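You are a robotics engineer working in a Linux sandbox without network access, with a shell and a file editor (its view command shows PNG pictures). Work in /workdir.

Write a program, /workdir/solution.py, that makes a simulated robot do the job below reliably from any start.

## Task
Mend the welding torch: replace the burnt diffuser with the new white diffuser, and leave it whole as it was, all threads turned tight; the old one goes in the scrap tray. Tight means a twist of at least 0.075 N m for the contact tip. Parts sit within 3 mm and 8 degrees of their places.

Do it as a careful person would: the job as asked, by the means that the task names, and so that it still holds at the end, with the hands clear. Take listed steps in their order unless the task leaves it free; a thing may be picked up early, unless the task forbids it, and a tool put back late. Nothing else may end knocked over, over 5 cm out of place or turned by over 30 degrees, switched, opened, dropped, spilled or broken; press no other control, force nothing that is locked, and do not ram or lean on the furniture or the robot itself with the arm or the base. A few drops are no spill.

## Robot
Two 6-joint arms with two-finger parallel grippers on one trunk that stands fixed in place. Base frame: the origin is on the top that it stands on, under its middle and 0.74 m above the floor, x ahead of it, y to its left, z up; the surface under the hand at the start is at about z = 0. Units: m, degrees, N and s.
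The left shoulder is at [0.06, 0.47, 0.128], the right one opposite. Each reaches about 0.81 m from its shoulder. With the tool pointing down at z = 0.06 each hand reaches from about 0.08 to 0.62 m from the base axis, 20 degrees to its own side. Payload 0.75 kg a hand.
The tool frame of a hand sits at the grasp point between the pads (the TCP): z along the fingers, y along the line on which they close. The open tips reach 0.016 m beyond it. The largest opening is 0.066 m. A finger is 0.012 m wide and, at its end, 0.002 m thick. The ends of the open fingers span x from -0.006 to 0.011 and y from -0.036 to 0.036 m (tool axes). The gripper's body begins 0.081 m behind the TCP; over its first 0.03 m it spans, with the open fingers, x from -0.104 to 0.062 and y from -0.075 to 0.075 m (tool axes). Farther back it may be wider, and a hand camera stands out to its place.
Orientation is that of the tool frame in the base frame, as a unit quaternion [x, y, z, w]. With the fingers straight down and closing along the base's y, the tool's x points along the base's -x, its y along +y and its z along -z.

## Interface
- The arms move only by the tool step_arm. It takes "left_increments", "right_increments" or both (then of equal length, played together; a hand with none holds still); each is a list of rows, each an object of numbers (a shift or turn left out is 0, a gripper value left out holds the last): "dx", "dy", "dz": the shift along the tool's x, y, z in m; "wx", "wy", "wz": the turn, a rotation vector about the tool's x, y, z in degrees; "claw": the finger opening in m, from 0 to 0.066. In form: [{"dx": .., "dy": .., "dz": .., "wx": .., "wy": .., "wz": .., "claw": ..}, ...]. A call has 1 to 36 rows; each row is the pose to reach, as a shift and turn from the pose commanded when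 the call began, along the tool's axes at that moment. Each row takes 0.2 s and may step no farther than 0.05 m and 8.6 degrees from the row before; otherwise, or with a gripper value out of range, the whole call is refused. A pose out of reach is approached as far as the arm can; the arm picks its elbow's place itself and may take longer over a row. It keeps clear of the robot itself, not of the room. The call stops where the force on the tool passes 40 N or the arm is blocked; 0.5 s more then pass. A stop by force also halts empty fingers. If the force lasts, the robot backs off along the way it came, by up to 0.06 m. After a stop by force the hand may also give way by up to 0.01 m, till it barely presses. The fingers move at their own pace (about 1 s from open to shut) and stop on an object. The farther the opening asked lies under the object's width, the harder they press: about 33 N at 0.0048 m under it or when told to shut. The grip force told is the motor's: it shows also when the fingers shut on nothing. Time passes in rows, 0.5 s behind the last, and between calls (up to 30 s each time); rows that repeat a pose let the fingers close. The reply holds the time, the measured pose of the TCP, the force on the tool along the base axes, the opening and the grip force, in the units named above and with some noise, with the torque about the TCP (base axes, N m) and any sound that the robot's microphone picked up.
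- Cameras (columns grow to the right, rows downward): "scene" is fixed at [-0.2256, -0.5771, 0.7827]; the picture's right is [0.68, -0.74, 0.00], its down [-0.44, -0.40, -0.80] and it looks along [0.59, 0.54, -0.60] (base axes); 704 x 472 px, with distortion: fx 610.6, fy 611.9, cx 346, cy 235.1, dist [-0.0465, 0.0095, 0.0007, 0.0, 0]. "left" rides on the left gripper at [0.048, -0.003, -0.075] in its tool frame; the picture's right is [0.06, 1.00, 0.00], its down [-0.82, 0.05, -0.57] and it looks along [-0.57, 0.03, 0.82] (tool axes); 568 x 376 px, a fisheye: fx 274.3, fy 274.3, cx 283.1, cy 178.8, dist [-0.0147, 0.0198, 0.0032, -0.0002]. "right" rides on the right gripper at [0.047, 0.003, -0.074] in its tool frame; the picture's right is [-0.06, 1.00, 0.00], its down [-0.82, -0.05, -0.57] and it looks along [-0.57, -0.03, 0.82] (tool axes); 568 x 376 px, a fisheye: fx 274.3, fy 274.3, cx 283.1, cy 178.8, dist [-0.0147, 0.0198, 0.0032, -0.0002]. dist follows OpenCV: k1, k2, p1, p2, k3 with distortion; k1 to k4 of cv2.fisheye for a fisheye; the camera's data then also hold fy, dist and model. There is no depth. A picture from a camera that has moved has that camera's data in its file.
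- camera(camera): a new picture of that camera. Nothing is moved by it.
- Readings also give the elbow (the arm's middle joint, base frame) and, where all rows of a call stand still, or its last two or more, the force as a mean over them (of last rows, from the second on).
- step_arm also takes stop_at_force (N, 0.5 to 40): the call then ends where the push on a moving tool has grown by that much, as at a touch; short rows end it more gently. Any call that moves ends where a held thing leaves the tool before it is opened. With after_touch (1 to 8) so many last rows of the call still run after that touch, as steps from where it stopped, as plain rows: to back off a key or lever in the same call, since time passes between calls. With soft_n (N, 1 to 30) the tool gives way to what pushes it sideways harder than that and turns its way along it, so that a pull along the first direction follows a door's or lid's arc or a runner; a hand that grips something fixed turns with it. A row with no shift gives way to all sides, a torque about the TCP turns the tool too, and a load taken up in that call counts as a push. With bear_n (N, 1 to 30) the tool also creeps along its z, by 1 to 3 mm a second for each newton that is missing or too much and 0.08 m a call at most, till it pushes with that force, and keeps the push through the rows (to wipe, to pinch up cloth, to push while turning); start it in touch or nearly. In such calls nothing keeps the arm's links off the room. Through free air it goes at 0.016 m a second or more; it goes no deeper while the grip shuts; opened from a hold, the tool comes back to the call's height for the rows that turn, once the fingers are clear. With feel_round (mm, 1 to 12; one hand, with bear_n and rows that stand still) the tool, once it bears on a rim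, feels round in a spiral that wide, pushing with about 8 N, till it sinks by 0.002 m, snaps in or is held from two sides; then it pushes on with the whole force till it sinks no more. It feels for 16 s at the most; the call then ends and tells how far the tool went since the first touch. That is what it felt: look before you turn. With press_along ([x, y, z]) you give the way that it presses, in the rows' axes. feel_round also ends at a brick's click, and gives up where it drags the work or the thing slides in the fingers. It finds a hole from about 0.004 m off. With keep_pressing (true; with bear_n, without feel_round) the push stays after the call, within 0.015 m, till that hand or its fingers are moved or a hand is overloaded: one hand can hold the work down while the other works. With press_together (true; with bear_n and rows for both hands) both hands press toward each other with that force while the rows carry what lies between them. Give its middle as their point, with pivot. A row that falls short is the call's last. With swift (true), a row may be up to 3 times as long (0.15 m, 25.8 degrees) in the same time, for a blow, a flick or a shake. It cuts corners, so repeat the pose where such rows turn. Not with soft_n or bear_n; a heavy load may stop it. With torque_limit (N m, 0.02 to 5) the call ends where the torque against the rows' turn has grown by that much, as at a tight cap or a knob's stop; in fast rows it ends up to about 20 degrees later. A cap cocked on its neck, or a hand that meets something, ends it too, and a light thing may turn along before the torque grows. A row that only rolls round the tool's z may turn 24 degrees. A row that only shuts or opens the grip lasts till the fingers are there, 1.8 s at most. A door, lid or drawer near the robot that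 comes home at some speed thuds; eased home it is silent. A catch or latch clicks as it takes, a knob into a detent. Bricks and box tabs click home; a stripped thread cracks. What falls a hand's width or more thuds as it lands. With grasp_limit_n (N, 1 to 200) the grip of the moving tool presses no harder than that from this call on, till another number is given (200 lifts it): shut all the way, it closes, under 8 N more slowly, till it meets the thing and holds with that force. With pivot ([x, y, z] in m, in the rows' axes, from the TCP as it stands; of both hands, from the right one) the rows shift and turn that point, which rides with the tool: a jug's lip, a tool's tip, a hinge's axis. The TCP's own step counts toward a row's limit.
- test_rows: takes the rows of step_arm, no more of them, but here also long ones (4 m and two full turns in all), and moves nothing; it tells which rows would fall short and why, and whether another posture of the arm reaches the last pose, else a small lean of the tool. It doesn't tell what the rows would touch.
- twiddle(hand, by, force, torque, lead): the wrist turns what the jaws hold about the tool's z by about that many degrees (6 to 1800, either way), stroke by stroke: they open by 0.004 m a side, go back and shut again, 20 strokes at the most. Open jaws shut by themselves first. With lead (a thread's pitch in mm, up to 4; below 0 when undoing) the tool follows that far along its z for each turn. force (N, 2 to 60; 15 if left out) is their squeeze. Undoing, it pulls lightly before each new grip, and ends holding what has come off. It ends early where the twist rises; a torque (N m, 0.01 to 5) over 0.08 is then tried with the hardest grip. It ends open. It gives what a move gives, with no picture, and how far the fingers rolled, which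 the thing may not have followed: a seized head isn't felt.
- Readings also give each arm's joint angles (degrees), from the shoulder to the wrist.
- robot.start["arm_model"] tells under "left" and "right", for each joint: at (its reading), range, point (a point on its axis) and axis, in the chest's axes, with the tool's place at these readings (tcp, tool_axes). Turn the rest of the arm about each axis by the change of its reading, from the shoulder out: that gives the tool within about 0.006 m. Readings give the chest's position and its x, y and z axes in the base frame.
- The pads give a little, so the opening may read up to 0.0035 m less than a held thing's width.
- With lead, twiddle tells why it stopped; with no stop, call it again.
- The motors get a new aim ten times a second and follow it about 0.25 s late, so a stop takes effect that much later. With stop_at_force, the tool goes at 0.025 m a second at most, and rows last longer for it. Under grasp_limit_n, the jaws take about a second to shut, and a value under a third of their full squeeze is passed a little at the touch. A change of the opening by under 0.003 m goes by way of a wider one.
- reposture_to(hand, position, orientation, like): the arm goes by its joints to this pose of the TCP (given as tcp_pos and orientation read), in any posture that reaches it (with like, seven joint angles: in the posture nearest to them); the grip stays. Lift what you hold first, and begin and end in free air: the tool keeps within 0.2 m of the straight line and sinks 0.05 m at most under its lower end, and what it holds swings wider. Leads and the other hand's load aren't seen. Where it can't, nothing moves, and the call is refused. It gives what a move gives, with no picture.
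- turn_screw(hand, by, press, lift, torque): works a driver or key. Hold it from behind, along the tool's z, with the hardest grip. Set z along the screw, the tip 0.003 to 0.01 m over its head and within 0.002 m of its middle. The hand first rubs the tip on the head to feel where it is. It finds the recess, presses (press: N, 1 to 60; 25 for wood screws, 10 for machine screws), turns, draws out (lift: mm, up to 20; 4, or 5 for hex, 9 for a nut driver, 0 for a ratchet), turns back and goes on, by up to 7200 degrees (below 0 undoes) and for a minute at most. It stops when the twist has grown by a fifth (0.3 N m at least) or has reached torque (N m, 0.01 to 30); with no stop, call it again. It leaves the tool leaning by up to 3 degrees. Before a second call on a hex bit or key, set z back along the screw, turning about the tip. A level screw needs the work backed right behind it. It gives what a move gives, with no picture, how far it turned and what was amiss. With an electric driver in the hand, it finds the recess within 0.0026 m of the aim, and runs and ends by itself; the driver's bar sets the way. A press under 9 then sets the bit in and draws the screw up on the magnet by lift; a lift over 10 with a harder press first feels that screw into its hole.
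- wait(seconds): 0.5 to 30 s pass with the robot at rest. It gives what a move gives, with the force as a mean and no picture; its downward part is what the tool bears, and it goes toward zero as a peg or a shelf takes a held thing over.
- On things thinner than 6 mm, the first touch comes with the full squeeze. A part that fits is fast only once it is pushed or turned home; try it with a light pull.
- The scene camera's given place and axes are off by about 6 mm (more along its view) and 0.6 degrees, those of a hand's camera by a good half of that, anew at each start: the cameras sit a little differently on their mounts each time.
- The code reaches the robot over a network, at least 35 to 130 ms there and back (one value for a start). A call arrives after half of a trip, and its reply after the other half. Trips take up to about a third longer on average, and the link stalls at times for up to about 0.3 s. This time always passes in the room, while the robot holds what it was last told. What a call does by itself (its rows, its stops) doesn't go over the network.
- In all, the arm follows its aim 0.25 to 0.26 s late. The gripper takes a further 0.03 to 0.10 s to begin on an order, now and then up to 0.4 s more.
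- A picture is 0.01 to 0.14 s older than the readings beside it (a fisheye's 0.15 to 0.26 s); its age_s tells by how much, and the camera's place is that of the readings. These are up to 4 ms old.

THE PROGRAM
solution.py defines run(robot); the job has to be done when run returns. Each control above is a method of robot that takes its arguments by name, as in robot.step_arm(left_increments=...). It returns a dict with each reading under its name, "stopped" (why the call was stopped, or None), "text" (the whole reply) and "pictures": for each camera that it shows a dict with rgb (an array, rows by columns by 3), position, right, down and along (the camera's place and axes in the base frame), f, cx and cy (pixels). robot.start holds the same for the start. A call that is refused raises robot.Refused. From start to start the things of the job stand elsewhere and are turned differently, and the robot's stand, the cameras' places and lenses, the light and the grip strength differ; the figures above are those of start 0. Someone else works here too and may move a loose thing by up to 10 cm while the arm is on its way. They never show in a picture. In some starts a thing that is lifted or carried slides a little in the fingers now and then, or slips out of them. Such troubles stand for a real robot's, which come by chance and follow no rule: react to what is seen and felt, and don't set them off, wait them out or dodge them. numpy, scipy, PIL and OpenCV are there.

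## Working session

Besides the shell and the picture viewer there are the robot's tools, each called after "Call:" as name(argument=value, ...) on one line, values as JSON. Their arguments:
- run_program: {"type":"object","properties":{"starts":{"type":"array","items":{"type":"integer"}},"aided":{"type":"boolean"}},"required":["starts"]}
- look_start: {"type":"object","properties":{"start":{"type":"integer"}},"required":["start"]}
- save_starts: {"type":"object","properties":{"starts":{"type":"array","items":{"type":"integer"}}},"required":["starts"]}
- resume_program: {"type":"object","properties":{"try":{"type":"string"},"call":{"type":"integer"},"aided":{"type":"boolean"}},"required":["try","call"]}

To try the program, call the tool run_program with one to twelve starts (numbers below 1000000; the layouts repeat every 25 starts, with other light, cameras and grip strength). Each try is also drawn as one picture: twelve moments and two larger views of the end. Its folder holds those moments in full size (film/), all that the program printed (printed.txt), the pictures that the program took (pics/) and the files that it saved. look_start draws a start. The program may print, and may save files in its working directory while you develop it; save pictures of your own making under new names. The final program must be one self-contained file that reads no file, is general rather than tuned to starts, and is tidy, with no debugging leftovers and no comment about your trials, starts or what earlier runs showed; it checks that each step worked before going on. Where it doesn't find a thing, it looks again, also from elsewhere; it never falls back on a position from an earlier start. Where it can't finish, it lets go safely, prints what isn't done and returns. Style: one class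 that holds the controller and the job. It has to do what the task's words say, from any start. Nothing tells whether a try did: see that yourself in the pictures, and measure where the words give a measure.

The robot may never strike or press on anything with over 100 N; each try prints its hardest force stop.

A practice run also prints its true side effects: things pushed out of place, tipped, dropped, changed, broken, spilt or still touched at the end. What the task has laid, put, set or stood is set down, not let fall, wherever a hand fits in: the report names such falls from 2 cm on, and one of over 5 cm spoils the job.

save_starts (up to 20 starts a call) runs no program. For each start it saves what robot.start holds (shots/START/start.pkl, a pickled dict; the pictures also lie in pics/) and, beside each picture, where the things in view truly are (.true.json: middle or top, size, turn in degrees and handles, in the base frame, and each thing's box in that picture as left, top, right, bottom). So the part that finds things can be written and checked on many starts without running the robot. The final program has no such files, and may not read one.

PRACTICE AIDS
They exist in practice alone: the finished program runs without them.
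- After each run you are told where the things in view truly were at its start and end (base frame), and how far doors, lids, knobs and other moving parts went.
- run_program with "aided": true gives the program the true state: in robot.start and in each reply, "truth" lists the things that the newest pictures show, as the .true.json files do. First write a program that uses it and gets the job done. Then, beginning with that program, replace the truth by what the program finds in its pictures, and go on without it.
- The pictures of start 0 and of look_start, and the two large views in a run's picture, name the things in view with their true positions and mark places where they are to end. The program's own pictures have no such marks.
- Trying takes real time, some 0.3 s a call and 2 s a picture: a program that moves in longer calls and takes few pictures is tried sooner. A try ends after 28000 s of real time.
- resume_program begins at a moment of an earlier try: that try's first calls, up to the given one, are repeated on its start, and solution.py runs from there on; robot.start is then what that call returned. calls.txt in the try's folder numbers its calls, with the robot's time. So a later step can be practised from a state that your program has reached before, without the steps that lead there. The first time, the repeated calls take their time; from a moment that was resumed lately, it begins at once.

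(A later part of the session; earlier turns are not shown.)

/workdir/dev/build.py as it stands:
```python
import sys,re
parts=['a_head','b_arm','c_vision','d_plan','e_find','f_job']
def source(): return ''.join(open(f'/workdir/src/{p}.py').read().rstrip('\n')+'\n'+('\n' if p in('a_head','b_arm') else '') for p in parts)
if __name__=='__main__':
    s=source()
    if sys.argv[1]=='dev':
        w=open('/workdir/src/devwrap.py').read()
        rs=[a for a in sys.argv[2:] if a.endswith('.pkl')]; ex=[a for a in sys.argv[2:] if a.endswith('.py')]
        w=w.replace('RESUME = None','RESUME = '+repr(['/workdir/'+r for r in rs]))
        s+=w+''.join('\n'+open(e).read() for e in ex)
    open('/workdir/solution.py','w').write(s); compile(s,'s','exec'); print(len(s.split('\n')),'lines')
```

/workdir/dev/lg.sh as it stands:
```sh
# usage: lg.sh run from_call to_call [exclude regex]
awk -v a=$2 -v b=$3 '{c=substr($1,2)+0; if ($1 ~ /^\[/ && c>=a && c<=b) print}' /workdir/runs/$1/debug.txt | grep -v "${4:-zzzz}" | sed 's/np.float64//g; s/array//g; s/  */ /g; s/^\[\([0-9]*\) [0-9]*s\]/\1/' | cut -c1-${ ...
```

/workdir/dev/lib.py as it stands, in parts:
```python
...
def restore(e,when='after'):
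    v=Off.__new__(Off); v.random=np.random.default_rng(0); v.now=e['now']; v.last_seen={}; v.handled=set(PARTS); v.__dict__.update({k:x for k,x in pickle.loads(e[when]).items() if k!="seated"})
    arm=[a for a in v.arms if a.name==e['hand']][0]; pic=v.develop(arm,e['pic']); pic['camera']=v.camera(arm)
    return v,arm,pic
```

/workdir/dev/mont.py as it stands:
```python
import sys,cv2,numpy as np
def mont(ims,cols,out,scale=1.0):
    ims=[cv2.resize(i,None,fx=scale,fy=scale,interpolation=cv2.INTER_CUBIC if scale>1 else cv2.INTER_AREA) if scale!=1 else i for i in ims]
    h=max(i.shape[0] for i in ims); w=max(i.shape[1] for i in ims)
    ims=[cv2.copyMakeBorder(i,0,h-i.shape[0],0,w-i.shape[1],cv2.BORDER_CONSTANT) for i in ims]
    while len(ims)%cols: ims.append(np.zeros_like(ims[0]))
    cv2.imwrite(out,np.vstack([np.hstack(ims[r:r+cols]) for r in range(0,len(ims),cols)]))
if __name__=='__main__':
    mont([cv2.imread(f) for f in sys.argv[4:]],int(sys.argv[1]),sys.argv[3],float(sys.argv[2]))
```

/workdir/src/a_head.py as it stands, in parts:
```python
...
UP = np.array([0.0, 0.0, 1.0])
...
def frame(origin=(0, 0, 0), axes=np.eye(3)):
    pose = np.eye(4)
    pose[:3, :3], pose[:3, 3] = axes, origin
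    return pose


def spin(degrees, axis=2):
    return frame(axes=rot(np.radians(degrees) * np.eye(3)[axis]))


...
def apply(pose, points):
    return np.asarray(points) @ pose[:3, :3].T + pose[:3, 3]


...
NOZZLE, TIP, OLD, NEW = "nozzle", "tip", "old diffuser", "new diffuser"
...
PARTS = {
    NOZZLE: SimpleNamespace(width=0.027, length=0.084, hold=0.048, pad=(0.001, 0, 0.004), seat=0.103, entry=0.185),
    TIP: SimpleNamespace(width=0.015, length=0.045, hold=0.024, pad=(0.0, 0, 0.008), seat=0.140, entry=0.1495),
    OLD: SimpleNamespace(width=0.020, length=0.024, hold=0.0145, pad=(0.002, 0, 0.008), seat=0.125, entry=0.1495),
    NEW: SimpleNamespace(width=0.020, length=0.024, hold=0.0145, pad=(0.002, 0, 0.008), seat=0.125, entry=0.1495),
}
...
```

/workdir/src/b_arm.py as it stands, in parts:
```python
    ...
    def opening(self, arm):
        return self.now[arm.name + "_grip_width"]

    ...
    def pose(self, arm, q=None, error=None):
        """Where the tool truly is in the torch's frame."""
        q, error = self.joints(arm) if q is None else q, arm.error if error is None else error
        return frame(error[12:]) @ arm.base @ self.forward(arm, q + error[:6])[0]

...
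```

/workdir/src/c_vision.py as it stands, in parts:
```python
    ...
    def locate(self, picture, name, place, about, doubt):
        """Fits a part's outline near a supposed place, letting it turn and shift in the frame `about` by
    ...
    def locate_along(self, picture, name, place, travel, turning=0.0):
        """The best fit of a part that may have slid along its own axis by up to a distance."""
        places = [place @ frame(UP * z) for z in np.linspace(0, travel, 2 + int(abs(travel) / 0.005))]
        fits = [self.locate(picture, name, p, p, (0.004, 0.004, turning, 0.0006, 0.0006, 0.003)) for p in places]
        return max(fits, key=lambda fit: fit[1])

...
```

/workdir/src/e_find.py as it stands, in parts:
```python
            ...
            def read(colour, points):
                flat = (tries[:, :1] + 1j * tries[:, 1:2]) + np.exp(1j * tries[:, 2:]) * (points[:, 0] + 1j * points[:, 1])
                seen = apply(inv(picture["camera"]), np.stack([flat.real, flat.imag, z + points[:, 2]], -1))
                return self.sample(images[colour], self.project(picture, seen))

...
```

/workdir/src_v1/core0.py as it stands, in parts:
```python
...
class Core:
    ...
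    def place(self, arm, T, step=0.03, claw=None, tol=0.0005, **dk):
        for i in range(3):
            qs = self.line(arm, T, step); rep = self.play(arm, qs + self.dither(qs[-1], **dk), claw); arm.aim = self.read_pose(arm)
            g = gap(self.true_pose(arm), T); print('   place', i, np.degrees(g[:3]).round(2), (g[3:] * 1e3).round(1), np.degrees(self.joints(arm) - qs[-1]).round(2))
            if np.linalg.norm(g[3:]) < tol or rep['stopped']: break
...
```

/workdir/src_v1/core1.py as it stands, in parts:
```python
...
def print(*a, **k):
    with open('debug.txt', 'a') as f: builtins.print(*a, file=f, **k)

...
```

```bash
cd /workdir; for s in 3 13 7 12 1; do echo == $s; grep "spotted new\|GRASP" runs/022_start$s/debug.txt | sed 's/array//g; s/  */ /g' | cut -c1-90 | head -8; done; bash dev/lg.sh 022_start11 160 186 "settle\|search\|feed\|refine" 
```

```text
== 3
[7 14s] spotted new diffuser 0.9 [-35.1 -10. 8. ] [-0. 0. 1.]
[184 279s] spotted new diffuser 0.74 [12.8 16.2 8. ] [-0. 0. 1.]
[231 366s] spotted new diffuser 0.84 [12.7 16.1 8.1] [-0. 0. 1.]
[250 397s] GRASP changed new diffuser 0.8 [-1.3 0. 20.4]
[268 420s] spotted new diffuser 0.85 [-109.9 -75.4 0.1] [0. 0. 1.]
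[297 463s] spotted new diffuser 0.73 [-110.3 -76.2 0.1] [-0. -0. 1.]
[343 520s] spotted new diffuser 0.62 [ -0.4 -1.1 127.7] [-0. -0. 1.]
[428 622s] spotted new diffuser 0.63 [ -0. -1. 127.] [-0. -0. 1.]
== 13
[7 11s] spotted new diffuser 0.89 [89.6 47. -0. ] [-0. 0. 1.]
[232 378s] spotted new diffuser 0.89 [90.9 48.1 0. ] [0. 0. 1.]
[295 452s] spotted new diffuser 0.67 [ -0.5 1.1 128.1] [-0. 0. 1.]
[323 482s] GRASP changed new diffuser 0.62 [ 0.9 0.1 25.7]
[348 511s] spotted new diffuser 0.74 [ -0.6 0.5 128.5] [-0. 0. 1.]
[379 545s] GRASP changed new diffuser 0.6 [ 1. 0.2 28.6]
[420 593s] spotted new diffuser 0.74 [ -0.8 0.7 128.5] [-0. 0. 1.]
[467 645s] spotted new diffuser 0.73 [ -0.7 0.6 127.6] [-0. 0. 1.]
== 7
[7 12s] spotted new diffuser 0.63 [23.8 80.4 -0. ] [-0. -0. 1.]
[195 323s] GRASP changed old diffuser 0.76 [14.6 0.1 22.7]
[203 348s] GRASP changed old diffuser 0.76 [15.7 0.1 24.6]
[237 406s] spotted new diffuser 0.85 [23.2 80.4 0. ] [-0. -0. 1.]
[276 457s] spotted new diffuser 0.79 [ -0.4 1. 128.2] [-0. 0. 1.]
[327 518s] spotted new diffuser 0.79 [ -0.6 1.3 129.2] [-0. 0. 1.]
[418 631s] spotted new diffuser 0.79 [ -0.6 1.2 128.5] [-0. 0. 1.]
[446 664s] GRASP changed new diffuser 0.62 [-0.4 0.1 26.6]
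== 12
[7 11s] spotted new diffuser 0.68 [79.4 55.5 -0. ] [-0. -0. 1.]
[27 58s] spotted new diffuser 0.69 [79.1 56.2 -0. ] [-0. 0. 1.]
[54 89s] spotted new diffuser 0.68 [113.7 -17.8 -0.1] [-0. 0. 1.]
[220 315s] GRASP changed old diffuser 0.81 [11.6 0. 21.9]
[239 340s] spotted new diffuser 0.62 [133.6 47.9 0.3] [0. 0. 1.]
[260 371s] spotted new diffuser 0.91 [133.6 42.9 -0. ] [-0. 0. 1.]
[264 383s] spotted new diffuser 0.71 [131.1 39.9 0.2] [-0. -0. 1.]
[335 500s] spotted new diffuser 0.68 [-71.3 254.6 24. ] [-0.17 -0.99 0. ]
== 1
[7 14s] spotted new diffuser 0.86 [-57. 39.3 -0. ] [-0. -0. 1.]
[54 93s] GRASP changed nozzle 0.82 [ 0.6 0.2 70.2]
[169 254s] GRASP changed old diffuser 0.74 [ 4.6 -0.1 20.4]
[189 284s] spotted new diffuser 0.81 [-57. 39. 0.1] [ 0. -0. 1.]
[304 430s] spotted new diffuser 0.72 [ -0.8 -1.8 129. ] [-0. -0. 1.]
[333 465s] GRASP changed new diffuser 0.63 [ 5.7 -0.1 24.8]
[373 513s] spotted new diffuser 0.67 [ -0.7 -0.6 126.3] [-0. -0. 1.]
162 locate old diffuser 33 56 [-0. -0.1 0. ] [-0.2 -0.1 -0.4]
162 locate old diffuser 33 56 [ 0. -0. -0.] [-0.1 -0.1 -9.4]
162 locate old diffuser 33 56 [ 0. -0. -0.] [-0.1 -0.1 -5.2]
162 locate old diffuser 33 56 [ 0. -0. -0.] [ 0. -0.1 -1.1]
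162 locate old diffuser 33 56 [ 0. -0. -0.] [ 0.1 -0.1 3.1]
162 locate old diffuser 33 56 [ 0. -0. -0.] [ 0.1 -0.1 7.3]
162 locate old diffuser 33 56 [ 0. -0. -0.] [ 0.1 -0.1 11.5]
162 locate old diffuser 41 55 [-0. -0. -0.] [ 1.2 -0.2 13.8]
162 locate old diffuser 45 58 [ 0.1 -2.6 -0. ] [ 0.3 -0. -1.1]
162 locate old diffuser 44 57 [ 0.1 12.2 -0. ] [ 0.4 -0. -1.2]
162 locate old diffuser 44 57 [ 0.1 -17.3 -0. ] [ 0.3 -0. -1.1]
162 locate old diffuser 44 57 [ 0.1 -2.4 -0. ] [ 1.1 0.1 -2.8]
162 locate old diffuser 44 57 [ 0.1 12.3 -0. ] [ 1.2 0.1 -2.9]
162 locate old diffuser 44 57 [ 0.1 -17.3 -0. ] [ 1. 0.1 -2.7]
162 LOOK 14 right True tcp [ -62.1 -251.3 58.1] err [ 3. -0.2 -0.3 -3.1 0.7 0.6]
162 TRUE old diffuser [ -61. -251. 48.] tilt 0 yaw -90.0 | mine-true (([-1.1, -0.8, -0.8]), 0.2)
162 locate tray 46 107 [-0. 0. -3.9] [-5.5 2.6 0. ]
162 locate tray 45 97 [-0. 0. -3.9] [ 5.1 11.9 0. ]
162 travel right 0 0 0.85 1.0 [-78. -14. 102. 3. 92. -78.]
165 locate old diffuser 34 54 [-0. -0.3 0. ] [-0.2 -0.1 0. ]
165 locate old diffuser 34 56 [ 0. -0. -0.] [ 0.1 -0.1 -9.6]
165 locate old diffuser 34 56 [ 0. -0. -0.] [ 0.2 -0.1 -5.5]
165 locate old diffuser 34 56 [ 0. -0. -0.] [ 0.2 -0.1 -1.3]
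165 locate old diffuser 36 56 [-0. -0.1 0. ] [ 0.7 -0.1 1.8]
165 locate old diffuser 41 56 [-0. -0. 0.] [ 0.9 -0.1 5.6]
165 locate old diffuser 42 56 [-0. -0. 0.] [ 1.2 -0.1 9.5]
165 locate old diffuser 43 56 [-0.1 0. -0. ] [ 1.3 -0.1 13.5]
165 locate old diffuser 44 55 [ 0.1 -2.4 -0. ] [ 0.1 -0.1 -0.6]
165 locate old diffuser 44 55 [ 0.1 12.3 -0. ] [ 0.2 -0.1 -0.7]
165 locate old diffuser 46 57 [ 0.1 -17.2 -0. ] [ 0.1 -0.1 -0.6]
165 locate old diffuser 45 56 [ 0.1 -2.3 -0. ] [ 0.9 0. -2.6]
165 locate old diffuser 45 56 [ 0.1 12.5 -0. ] [ 1. 0. -2.7]
165 locate old diffuser 43 56 [ 0.1 -14.9 -0. ] [-0.5 -0. 0.8]
165 LOOK 15 right True tcp [ -88.9 -248.8 247.8] err [ 3.2 -0.2 -0.4 -3. 0.7 0.4]
165 TRUE tip [ 10. 460. 249.] tilt 0 yaw 94.0 | mine-true (([-7.3, 2.9, 3.7]), 0.7)
165 TRUE old diffuser [ -91. -247. 237.] tilt 16 yaw -169.0 | mine-true (([-1.3, -1.6, 0.5]), 15.8)
165 locate tray 65 73 [ 0. 0. -0.8] [-2.8 -0.3 0. ]
165 locate tray 42 67 [-0. 0. -0.8] [ 7.2 10.2 0. ]
165 spotted tray 0.83 [ -52. -241.8 0. ] [ 0. -0. 1.]
165 travel right 0 0 0.85 1.0 [-70. -10. 138. -1. 36. 13.]
168 locate old diffuser 34 56 [-0. -0.1 0. ] [-0.3 -0.1 -0.3]
168 locate old diffuser 33 56 [ 0. -0. -0.] [-0. -0.1 -9.4]
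168 locate old diffuser 33 56 [ 0. -0. -0.] [ 0. -0.1 -5.2]
168 locate old diffuser 33 56 [ 0. -0. -0.] [ 0.1 -0.1 -1.1]
168 locate old diffuser 33 56 [ 0. -0. -0.] [ 0.1 -0.1 3.1]
168 locate old diffuser 34 56 [ 0. -0. -0.] [ 0.2 -0.1 7.3]
168 locate old diffuser 34 56 [ 0. -0. -0.] [ 0.3 -0.1 11.4]
168 locate old diffuser 34 56 [ 0. -0. -0.] [ 0.3 -0.2 15.6]
168 locate old diffuser 44 57 [ 0.1 -2.5 -0. ] [ 0.3 -0. -1.1]
168 locate old diffuser 45 58 [ 0.2 12.2 -0. ] [ 0.3 -0. -1.2]
168 locate old diffuser 44 57 [ 0.1 -17.4 -0. ] [ 0.2 -0. -1. ]
168 locate old diffuser 43 56 [ 0.1 -2.6 -0. ] [ 0.6 0.1 -0.8]
168 locate old diffuser 44 57 [ 0.1 12.3 -0. ] [ 0.6 0.1 -0.8]
168 locate old diffuser 44 57 [ 0.1 -17.3 -0. ] [ 0.5 0.1 -0.6]
168 LOOK 16 right True tcp [ -52.2 -242.3 58.4] err [ 3.1 -0.1 -0.2 -3. 0.7 0.5]
168 TRUE old diffuser [ -52. -241. 48.] tilt 0 yaw -90.0 | mine-true (([-0.3, -1.9, -0.5]), 0.1)
168 locate tray 44 95 [ 0. -0. 1.2] [-5.9 -6.4 -0. ]
168 locate tray 57 92 [-0. 0. 1.9] [4.6 3.6 0. ]
168 travel right 0 0 0.85 1.0 [-77. -12. 101. 3. 91. -77.]
171 locate old diffuser 33 54 [-0. -0.2 0. ] [-0.3 -0.1 -0. ]
171 locate old diffuser 34 56 [ 0. -0. -0.] [ 0. -0.1 -9.5]
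171 locate old diffuser 34 56 [ 0. -0. -0.] [ 0.1 -0.1 -5.4]
171 locate old diffuser 34 56 [ 0. -0. -0.] [ 0.1 -0.1 -1.2]
171 locate old diffuser 38 56 [-0. -0.1 0. ] [ 0.8 -0.1 1.6]
171 locate old diffuser 40 56 [-0. -0. 0.] [ 1. -0.1 5.5]
171 locate old diffuser 43 56 [-0. -0. -0.] [ 1.2 -0.1 9.5]
171 locate old diffuser 44 56 [-0. 0. -0.] [ 1.3 -0.1 13.5]
171 locate old diffuser 45 57 [-0. -2.6 -0. ] [ 0.2 -0.1 -0.9]
171 locate old diffuser 45 56 [ 0. 12.2 -0. ] [ 0.3 -0.1 -1. ]
171 locate old diffuser 45 57 [ 0. -17.3 -0. ] [ 0.2 -0.1 -0.7]
171 locate old diffuser 44 55 [ 0. -2.4 0. ] [ 1. -0. -2.7]
171 locate old diffuser 45 56 [-0. 12.3 0. ] [ 1.1 -0. -2.9]
171 locate old diffuser 43 55 [ 0.1 -14.7 -0. ] [-0.6 -0.1 1. ]
171 LOOK 17 right True tcp [ -81.8 -241.8 247.8] err [ 3.2 -0.1 -0.3 -3. 0.6 0.4]
171 TRUE tip [ 10. 460. 250.] tilt 1 yaw 94.0 | mine-true (([-7.7, 2.9, 2.9]), 0.7)
171 TRUE old diffuser [ -84. -240. 237.] tilt 16 yaw -169.0 | mine-true (([-1.3, -1.6, 0.5]), 15.9)
171 locate tray 70 77 [-0. 0. -2.5] [-3.6 5.6 0. ]
171 locate tray 45 71 [-0. 0. -2.3] [ 6.7 15.7 0. ]
171 spotted tray 0.85 [ -52.2 -241.6 0. ] [0. 0. 1.]
171 travel right 0 0 0.85 1.0 [-70. -9. 138. -1. 36. 13.]
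174 locate old diffuser 33 56 [-0. -0.1 0. ] [-0.3 -0.1 -0.3]
174 locate old diffuser 33 56 [ 0. -0. -0.] [ 0. -0.1 -9.4]
174 locate old diffuser 33 56 [ 0. -0. -0.] [ 0. -0.1 -5.2]
174 locate old diffuser 33 56 [ 0. -0. -0.] [ 0.1 -0.1 -1. ]
174 locate old diffuser 33 56 [ 0. -0. -0.] [ 0.1 -0.1 3.1]
174 locate old diffuser 33 56 [ 0. -0. -0.] [ 0.2 -0.1 7.3]
174 locate old diffuser 33 56 [ 0. -0. -0.] [ 0.2 -0.1 11.5]
174 locate old diffuser 34 57 [ 0. -0. -0.] [ 0.3 -0.1 15.6]
174 locate old diffuser 44 57 [ 0.1 -2.6 -0. ] [ 0.3 -0. -1.1]
174 locate old diffuser 45 58 [ 0.1 12.3 -0. ] [ 0.3 -0. -1.1]
174 locate old diffuser 44 57 [ 0.1 -17.3 -0. ] [ 0.2 -0.1 -1. ]
174 locate old diffuser 43 56 [ 0.1 -2.5 -0. ] [ 0.6 0. -0.9]
174 locate old diffuser 44 57 [ 0.1 12.3 -0. ] [ 0.6 0.1 -0.9]
174 locate old diffuser 45 58 [ 0.1 -17.3 -0. ] [ 0.6 0. -0.8]
174 LOOK 18 right True tcp [ -53.1 -242.3 60.8] err [ 3.1 -0.1 -0.2 -3. 0.5 0.4]
174 TRUE old diffuser [ -52. -240. 50.] tilt 0 yaw -89.0 | mine-true (([-1.2, -2.9, -0.1]), 0.1)
174 locate tray 43 93 [ 0. -0. -1.7] [-4.5 -3.4 -0. ]
174 locate tray 50 92 [-0. 0. -0.6] [6.8 5.8 0. ]
174 travel right 0 0 0.85 1.0 [-77. -12. 101. 3. 92. -77.]
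177 locate old diffuser 31 55 [-0. -0.2 0. ] [-0.3 -0.1 -0.1]
177 locate old diffuser 31 56 [ 0. -0. -0.] [ 0. -0.1 -9.5]
177 locate old diffuser 32 56 [ 0. -0. -0.] [ 0.1 -0.1 -5.3]
177 locate old diffuser 32 56 [ 0. -0. -0.] [ 0.2 -0.1 -1.2]
177 locate old diffuser 32 55 [ 0. -0.1 -0. ] [ 0.7 -0.1 2. ]
177 locate old diffuser 39 56 [-0. -0. -0.] [ 1.1 -0.1 5.5]
177 locate old diffuser 42 56 [-0. 0. -0.] [ 1.3 -0.1 9.4]
177 locate old diffuser 42 56 [-0. 0. -0.] [ 1.4 -0.1 13.5]
177 locate old diffuser 43 57 [ 0.1 -2.4 -0. ] [ 0.2 -0.1 -0.9]
177 locate old diffuser 42 56 [ 0.1 12.4 -0. ] [ 0.3 -0.1 -1. ]
177 locate old diffuser 43 57 [ 0.1 -17.2 -0. ] [ 0.2 -0.1 -0.8]
177 locate old diffuser 42 56 [ 0. -2.3 -0. ] [ 0.9 0. -2.6]
177 locate old diffuser 43 57 [ 0.1 12.6 -0. ] [ 1. 0. -2.7]
177 locate old diffuser 41 56 [ 0.1 -14.4 -0. ] [-0.7 -0. 1.4]
177 LOOK 19 right True tcp [ -80.2 -240.3 247.9] err [ 3.2 -0. -0.3 -3. 0.4 0.4]
177 TRUE old diffuser [ -82. -239. 237.] tilt 16 yaw -168.0 | mine-true (([-1.7, -1.3, 0.6]), 15.8)
177 locate tray 76 81 [ 0. -0. 2.3] [-1.9 -0.6 0. ]
177 locate tray 46 72 [-0. -0. 2.2] [-12.3 9.6 0. ]
177 spotted tray 0.88 [ -52.3 -241.6 0. ] [0. 0. 1.]
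177 travel right 0 0 0.85 1.0 [-70. -9. 138. -1. 36. 13.]
180 locate old diffuser 33 56 [-0. -0.1 0. ] [-0.3 -0.1 -0.3]
180 locate old diffuser 33 56 [ 0. -0. -0.] [ 0. -0.1 -9.4]
180 locate old diffuser 33 56 [ 0. -0. -0.] [ 0.1 -0.1 -5.2]
180 locate old diffuser 33 56 [ 0. -0. -0.] [ 0.1 -0.1 -1.1]
180 locate old diffuser 33 56 [ 0. -0. -0.] [ 0.2 -0.1 3.1]
180 locate old diffuser 33 56 [ 0. -0. -0.] [ 0.2 -0.1 7.3]
180 locate old diffuser 33 56 [ 0. -0. -0.] [ 0.3 -0.1 11.5]
180 locate old diffuser 33 56 [ 0. -0. -0.] [ 0.3 -0.1 15.6]
180 locate old diffuser 44 57 [ 0.1 -2.5 -0. ] [ 0.2 -0. -1. ]
180 locate old diffuser 44 57 [ 0.1 12.4 -0. ] [ 0.2 -0. -1.1]
180 locate old diffuser 44 57 [ 0.1 -17.2 -0. ] [ 0.2 -0.1 -1. ]
180 locate old diffuser 44 57 [ 0.1 -2.5 -0. ] [ 0.4 0. -0.5]
180 locate old diffuser 44 57 [ 0.1 12.4 -0. ] [ 0.4 0.1 -0.5]
180 locate old diffuser 44 57 [ 0.1 -17.2 -0. ] [ 0.3 0. -0.4]
180 LOOK 20 right True tcp [ -50.8 -241.4 61.4] err [ 3.1 0.1 -0.2 -2.9 0.4 0.4]
180 TRUE tip [ 10. 459. 250.] tilt 1 yaw 94.0 | mine-true (([-8. , 3.9, 3.2]), 0.8)
180 TRUE old diffuser [ -50. -239. 50.] tilt 0 yaw -89.0 | mine-true (([-0.9, -2.9, 0.5]), 0.2)
180 locate tray 47 109 [ 0. 0. -1.3] [-2.6 0.2 0. ]
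180 locate tray 49 89 [ 0. 0. -0.2] [ 7.4 -9.4 0. ]
180 travel right 0 0 0.85 1.0 [-77. -12. 101. 3. 91. -77.]
183 locate old diffuser 33 55 [-0. -0.2 0. ] [-0.4 -0.1 0. ]
183 locate old diffuser 32 56 [ 0. -0. -0.] [ 0.1 -0.1 -9.5]
183 locate old diffuser 34 57 [ 0. -0. -0.] [ 0.1 -0.1 -5.3]
183 locate old diffuser 32 56 [ 0. -0. -0.] [ 0.2 -0.1 -1.2]
183 locate old diffuser 40 55 [-0. -0.1 -0. ] [ 0.8 -0.1 1.7]
183 locate old diffuser 42 56 [-0. -0. -0.] [ 1.1 -0.1 5.5]
183 locate old diffuser 43 56 [-0. 0. -0.] [ 1.3 -0.1 9.4]
183 locate old diffuser 43 56 [-0. 0. -0.] [ 1.4 -0.1 13.5]
183 locate old diffuser 44 57 [ 0.1 -2.4 -0. ] [ 0.2 -0.1 -0.8]
183 locate old diffuser 44 57 [ 0.1 12.4 -0. ] [ 0.2 -0.1 -0.9]
183 locate old diffuser 45 58 [ 0.1 -17.2 -0. ] [ 0.2 -0.1 -0.8]
183 locate old diffuser 45 57 [ 0. -2.5 -0. ] [ 0.9 0. -2.5]
183 locate old diffuser 45 57 [ 0. 12.4 -0. ] [ 0.9 0. -2.6]
183 locate old diffuser 42 55 [ 0.1 -14.7 -0. ] [-0.6 -0. 1.2]
183 LOOK 21 right True tcp [ -79.7 -240.3 249. ] err [ 3.1 0.1 -0.3 -2.9 0.4 0.4]
183 TRUE old diffuser [ -82. -239. 238.] tilt 16 yaw -168.0 | mine-true (([-1.3, -1.2, 0.7]), 16.0)
183 locate tray 74 80 [0. 0. 1.3] [2.3 3.6 0. ]
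183 locate tray 22 79 [-0. -0. 1.5] [-0.3 14.2 0. ]
183 spotted tray 0.87 [ -52.4 -241.8 0. ] [ 0. -0. 1.]
183 trouble the old diffuser couldn't be lined up with its place
```

```bash
cd /workdir; cat > dev/held.py <<'EOF'
# in-hand hypotheses against truth: held.py RUN... (only looks with a held part)
exec(open('dev/lib.py').read())
import glob
np.set_printoptions(precision=1,suppress=True,linewidth=200,formatter={'float':lambda x:'%4.1f'%x})
T={NOZZLE:"gas nozzle",TIP:"contact tip",OLD:"burnt diffuser",NEW:"white diffuser"}
only=sys.argv[1]; limit=int(sys.argv[2])
for run in sys.argv[3:]:
    L=pickle.load(open(f'runs/{run}/log.pkl','rb')); n=0
    for i,e in enumerate(L):
        v,arm,pic=restore(e,'after'); v.quiet=True
        if not arm.part or not arm.part.startswith(only) or n>=limit: continue
        n+=1; arm.grasp=pickle.loads(e['before'])['arms'][arm.name=='right'].grasp
        name=arm.part; pose=v.pose(arm); place=pose@arm.grasp; pads=pose@frame(PARTS[name].pad)
        t=[x for x in e['truth'] if x['name']==T[name]]
        if not t: continue
        t=t[0]; o=e['origin']; c=np.array(t['centre'])-o; mid=UP*PARTS[name].length/2
        d=lambda p: pose[:3,:3].T@(apply(p,mid)-c)*1e3
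        tl=lambda p: np.degrees(np.arccos(np.clip(p[2,2],-1,1)))
        h0=v.locate(pic,name,place,pads,(0.008,0.008,0,0.0008,0.0004,0.0008))
        top=apply(inv(arm.grasp),PARTS[name].pad)[2]-PARTS[name].length
        h1=v.locate_along(pic,name,place@frame(UP*.01),top-.016)
        h2=max((v.locate(pic,name,pads@spin(a,1)@inv(pads)@p,pads,(0.008,0.1,0,0.002,0.0004,0.002)) for p in (place,h1[0]) for a in (0,-15,15)),key=lambda p:p[1])
        print(run[9:].ljust(2),'%2d'%i,name[:3],'z%3.0f'%(c[2]*1e3),'was',d(place),'%.0f/%d'%(tl(place),t['tilt']),*['| %.2f %s %.0f'%(h[1],d(h[0]),tl(h[0])) for h in (h0,h1,h2)],'w%.1f'%(v.opening(arm)*1e3))
EOF
OMP_NUM_THREADS=1 python3 dev/held.py tip 5 022_start3 022_start7 022_start12 022_start1 022_start13 022_start11
```

```text
3  17 tip z214 was [ 0.3 -0.1 -0.3] 0/0 | 0.65 [ 0.6 -0.0 -0.7] 0 | 0.66 [ 0.9 -0.0 -1.2] 0 | 0.76 [-3.7  0.0 -0.3] 10 w14.1
3  18 tip z174 was [ 0.3  0.1  0.6] 0/1 | 0.50 [ 0.3  0.1  0.5] 0 | 0.55 [ 0.5  0.1  0.3] 0 | 0.59 [-3.5  0.2  0.6] 9 w14.1
3  37 tip z213 was [ 1.3  0.1 -0.0] 0/1 | 0.75 [ 1.0  0.1 -1.0] 0 | 0.80 [ 1.2 -0.0 -1.3] 0 | 0.82 [ 1.6  0.0 -2.0] 0 w14.1
3  38 tip z176 was [ 1.1  0.6 -0.2] 1/1 | 0.64 [ 0.7  0.5 -1.0] 0 | 0.65 [ 1.6  0.4 -2.5] 1 | 0.82 [-3.8  0.6 -0.2] 10 w14.1
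3  39 tip z182 was [-4.2  0.3  0.1] 0/10 | 0.80 [-4.5  0.3  0.4] 0 | 0.82 [-4.3  0.3  0.2] 0 | 0.82 [-4.7  0.3  0.8] 0 w14.1
7  18 tip z240 was [ 0.7 -0.3 -0.6] 0/1 | 0.55 [ 0.4 -0.3 -0.9] 0 | 0.57 [ 1.1 -0.3 -1.8] 0 | 0.70 [-4.1 -0.4 -1.2] 12 w14.1
7  20 tip z239 was [ 1.8 -0.9 -1.1] 1/1 | 0.58 [ 1.5 -0.9 -1.5] 1 | 0.59 [ 2.3 -0.9 -2.4] 1 | 0.69 [-3.0 -1.0 -1.7] 12 w14.1
7  22 tip z239 was [ 1.9 -0.7 -1.0] 0/1 | 0.60 [ 1.7 -0.7 -1.6] 0 | 0.60 [ 1.7 -0.7 -1.6] 0 | 0.73 [-2.8 -0.8 -1.9] 12 w14.1
7  24 tip z239 was [ 1.2 -1.2 -1.3] 1/1 | 0.66 [ 0.7 -1.2 -1.7] 1 | 0.67 [ 0.7 -1.2 -1.6] 1 | 0.74 [-3.6 -1.3 -1.9] 12 w14.1
7  61 tip z209 was [ 1.5  0.3 -2.6] 0/1 | 0.76 [ 1.7  0.2 -1.7] 0 | 0.79 [ 1.1  0.1 -0.7] 0 | 0.76 [ 1.6  0.2 -1.6] 1 w14.1
12 30 tip z229 was [-2.7  0.1  1.0] 11/10 | 0.78 [-2.3  0.1  0.4] 10 | 0.80 [-2.1  0.0 -0.0] 11 | 0.82 [-1.6  0.0 -0.9] 11 w14.0
12 35 tip z236 was [-0.5 -0.0  0.3] 1/0 | 0.78 [-0.0 -0.0 -0.3] 1 | 0.82 [ 0.2 -0.1 -0.9] 1 | 0.82 [ 0.6 -0.1 -1.4] 1 w14.0
12 36 tip z237 was [-0.2 -0.1 -0.3] 1/0 | 0.76 [ 0.2 -0.3 -0.9] 1 | 0.76 [ 0.5 -0.3 -1.4] 1 | 0.83 [ 0.2 -0.3 -0.7] 1 w14.0
12 37 tip z236 was [-0.1  0.2 -0.0] 1/0 | 0.80 [ 0.4  0.2 -0.7] 1 | 0.82 [ 0.3  0.2 -0.8] 1 | 0.85 [ 1.0  0.2 -1.8] 1 w14.0
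12 38 tip z237 was [ 0.3 -0.2  0.1] 1/0 | 0.72 [ 0.6 -0.3 -0.6] 1 | 0.70 [ 1.1 -0.4 -1.6] 1 | 0.78 [ 0.8 -0.2 -0.6] 1 w14.0
1  32 tip z211 was [ 1.8 -0.1 -1.2] 0/1 | 0.80 [ 0.2 -0.1 -1.7] 0 | 0.81 [ 0.6 -0.1 -2.2] 0 | 0.80 [ 0.4 -0.1 -2.2] 1 w14.0
1  33 tip z175 was [ 2.1  0.4 -1.4] 0/0 | 0.57 [ 1.0  0.4 -2.3] 0 | 0.60 [ 1.8  0.4 -3.3] 0 | 0.58 [ 5.0  0.3 -4.5] 7 w14.0
13 15 tip z240 was [ 0.2 -1.2 -0.4] 0/1 | 0.57 [ 0.3 -1.3 -0.6] 0 | 0.60 [ 0.9 -1.3 -1.4] 0 | 0.74 [-2.9 -1.5 -2.2] 11 w14.0
13 17 tip z240 was [ 1.1 -0.4 -0.9] 1/1 | 0.55 [ 1.2 -0.5 -1.2] 0 | 0.60 [ 1.8 -0.5 -2.0] 1 | 0.72 [-2.4 -0.7 -1.9] 11 w14.0
13 19 tip z238 was [ 0.7 -0.7 -0.9] 1/1 | 0.62 [ 0.8 -0.8 -1.1] 1 | 0.65 [ 1.4 -0.8 -1.8] 1 | 0.72 [-2.5 -1.0 -2.3] 11 w14.0
13 21 tip z236 was [ 1.3 -1.2 -1.2] 0/1 | 0.57 [ 1.3 -1.3 -1.4] 0 | 0.62 [ 2.0 -1.3 -2.3] 0 | 0.70 [-1.8 -1.5 -2.9] 11 w14.0
13 76 tip z210 was [ 0.8  0.1 -0.3] 0/1 | 0.75 [ 0.8 -0.0 -0.6] 0 | 0.78 [ 0.9 -0.0 -0.9] 0 | 0.79 [ 1.2  0.0 -1.5] 1 w14.0
11 28 tip z214 was [ 0.1 -0.1  0.3] 0/1 | 0.78 [ 0.2 -0.2 -0.3] 0 | 0.83 [ 0.2 -0.2 -0.3] 0 | 0.78 [ 0.4 -0.2 -0.6] 0 w14.1
11 29 tip z178 was [-0.5 -0.2  0.2] 0/1 | 0.59 [-0.5 -0.2 -0.3] 0 | 0.62 [-0.4 -0.3 -0.5] 0 | 0.75 [-5.1  0.0  0.4] 10 w14.1
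```

```bash
cd /workdir && ls && ls src dev runs | head -120 && wc -l src/*.py
```

```text
dev
pics
runs
shots
solution.py
src
src_v1
start0
v
dev:
R.pkl
ba0.py
base.py
bias.py
build.py
cal0.pkl
cal1.pkl
cam.py
e1.py
e10.py
e11.py
e12.py
e13.py
e14.py
e2.py
e3.py
e4.py
e5.py
e6.py
e7.py
e8.py
e9.py
finger.pkl
fingerba.py
fit0.py
fr.py
fr2.py
held.py
kfit.py
kin.py
lg.sh
lib.py
mock.py
mockall.sh
mont.py
side.py
t1.py

runs:
003_start0
004_start18
004_start7
004_start9
005_start0
005_start20
005_start23
005_start6
006_start20
007_start20
007_start23
007_start6
008_start20
008_start6
009_start20
010_start20
010_start6
011_start1
011_start13
011_start20
011_start21
012_start13
013_start12
013_start13
013_start3
013_start4
013_start7
013_start9
014_start13
015_start13
016_start13
017_start13
018_start13
019_start13
020_start3
021_start13
022_start1
022_start11
022_start12
022_start13
022_start3
022_start7

src:
a_head.py
b_arm.py
c_vision.py
core0.py
core1.py
d_plan.py
devwrap.py
e_find.py
f_job.py
z_tail.py
   204 src/a_head.py
   286 src/b_arm.py
   234 src/c_vision.py
   201 src/core0.py
    70 src/core1.py
   110 src/d_plan.py
   100 src/devwrap.py
   179 src/e_find.py
   385 src/f_job.py
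     4 src/z_tail.py
  1773 total
```

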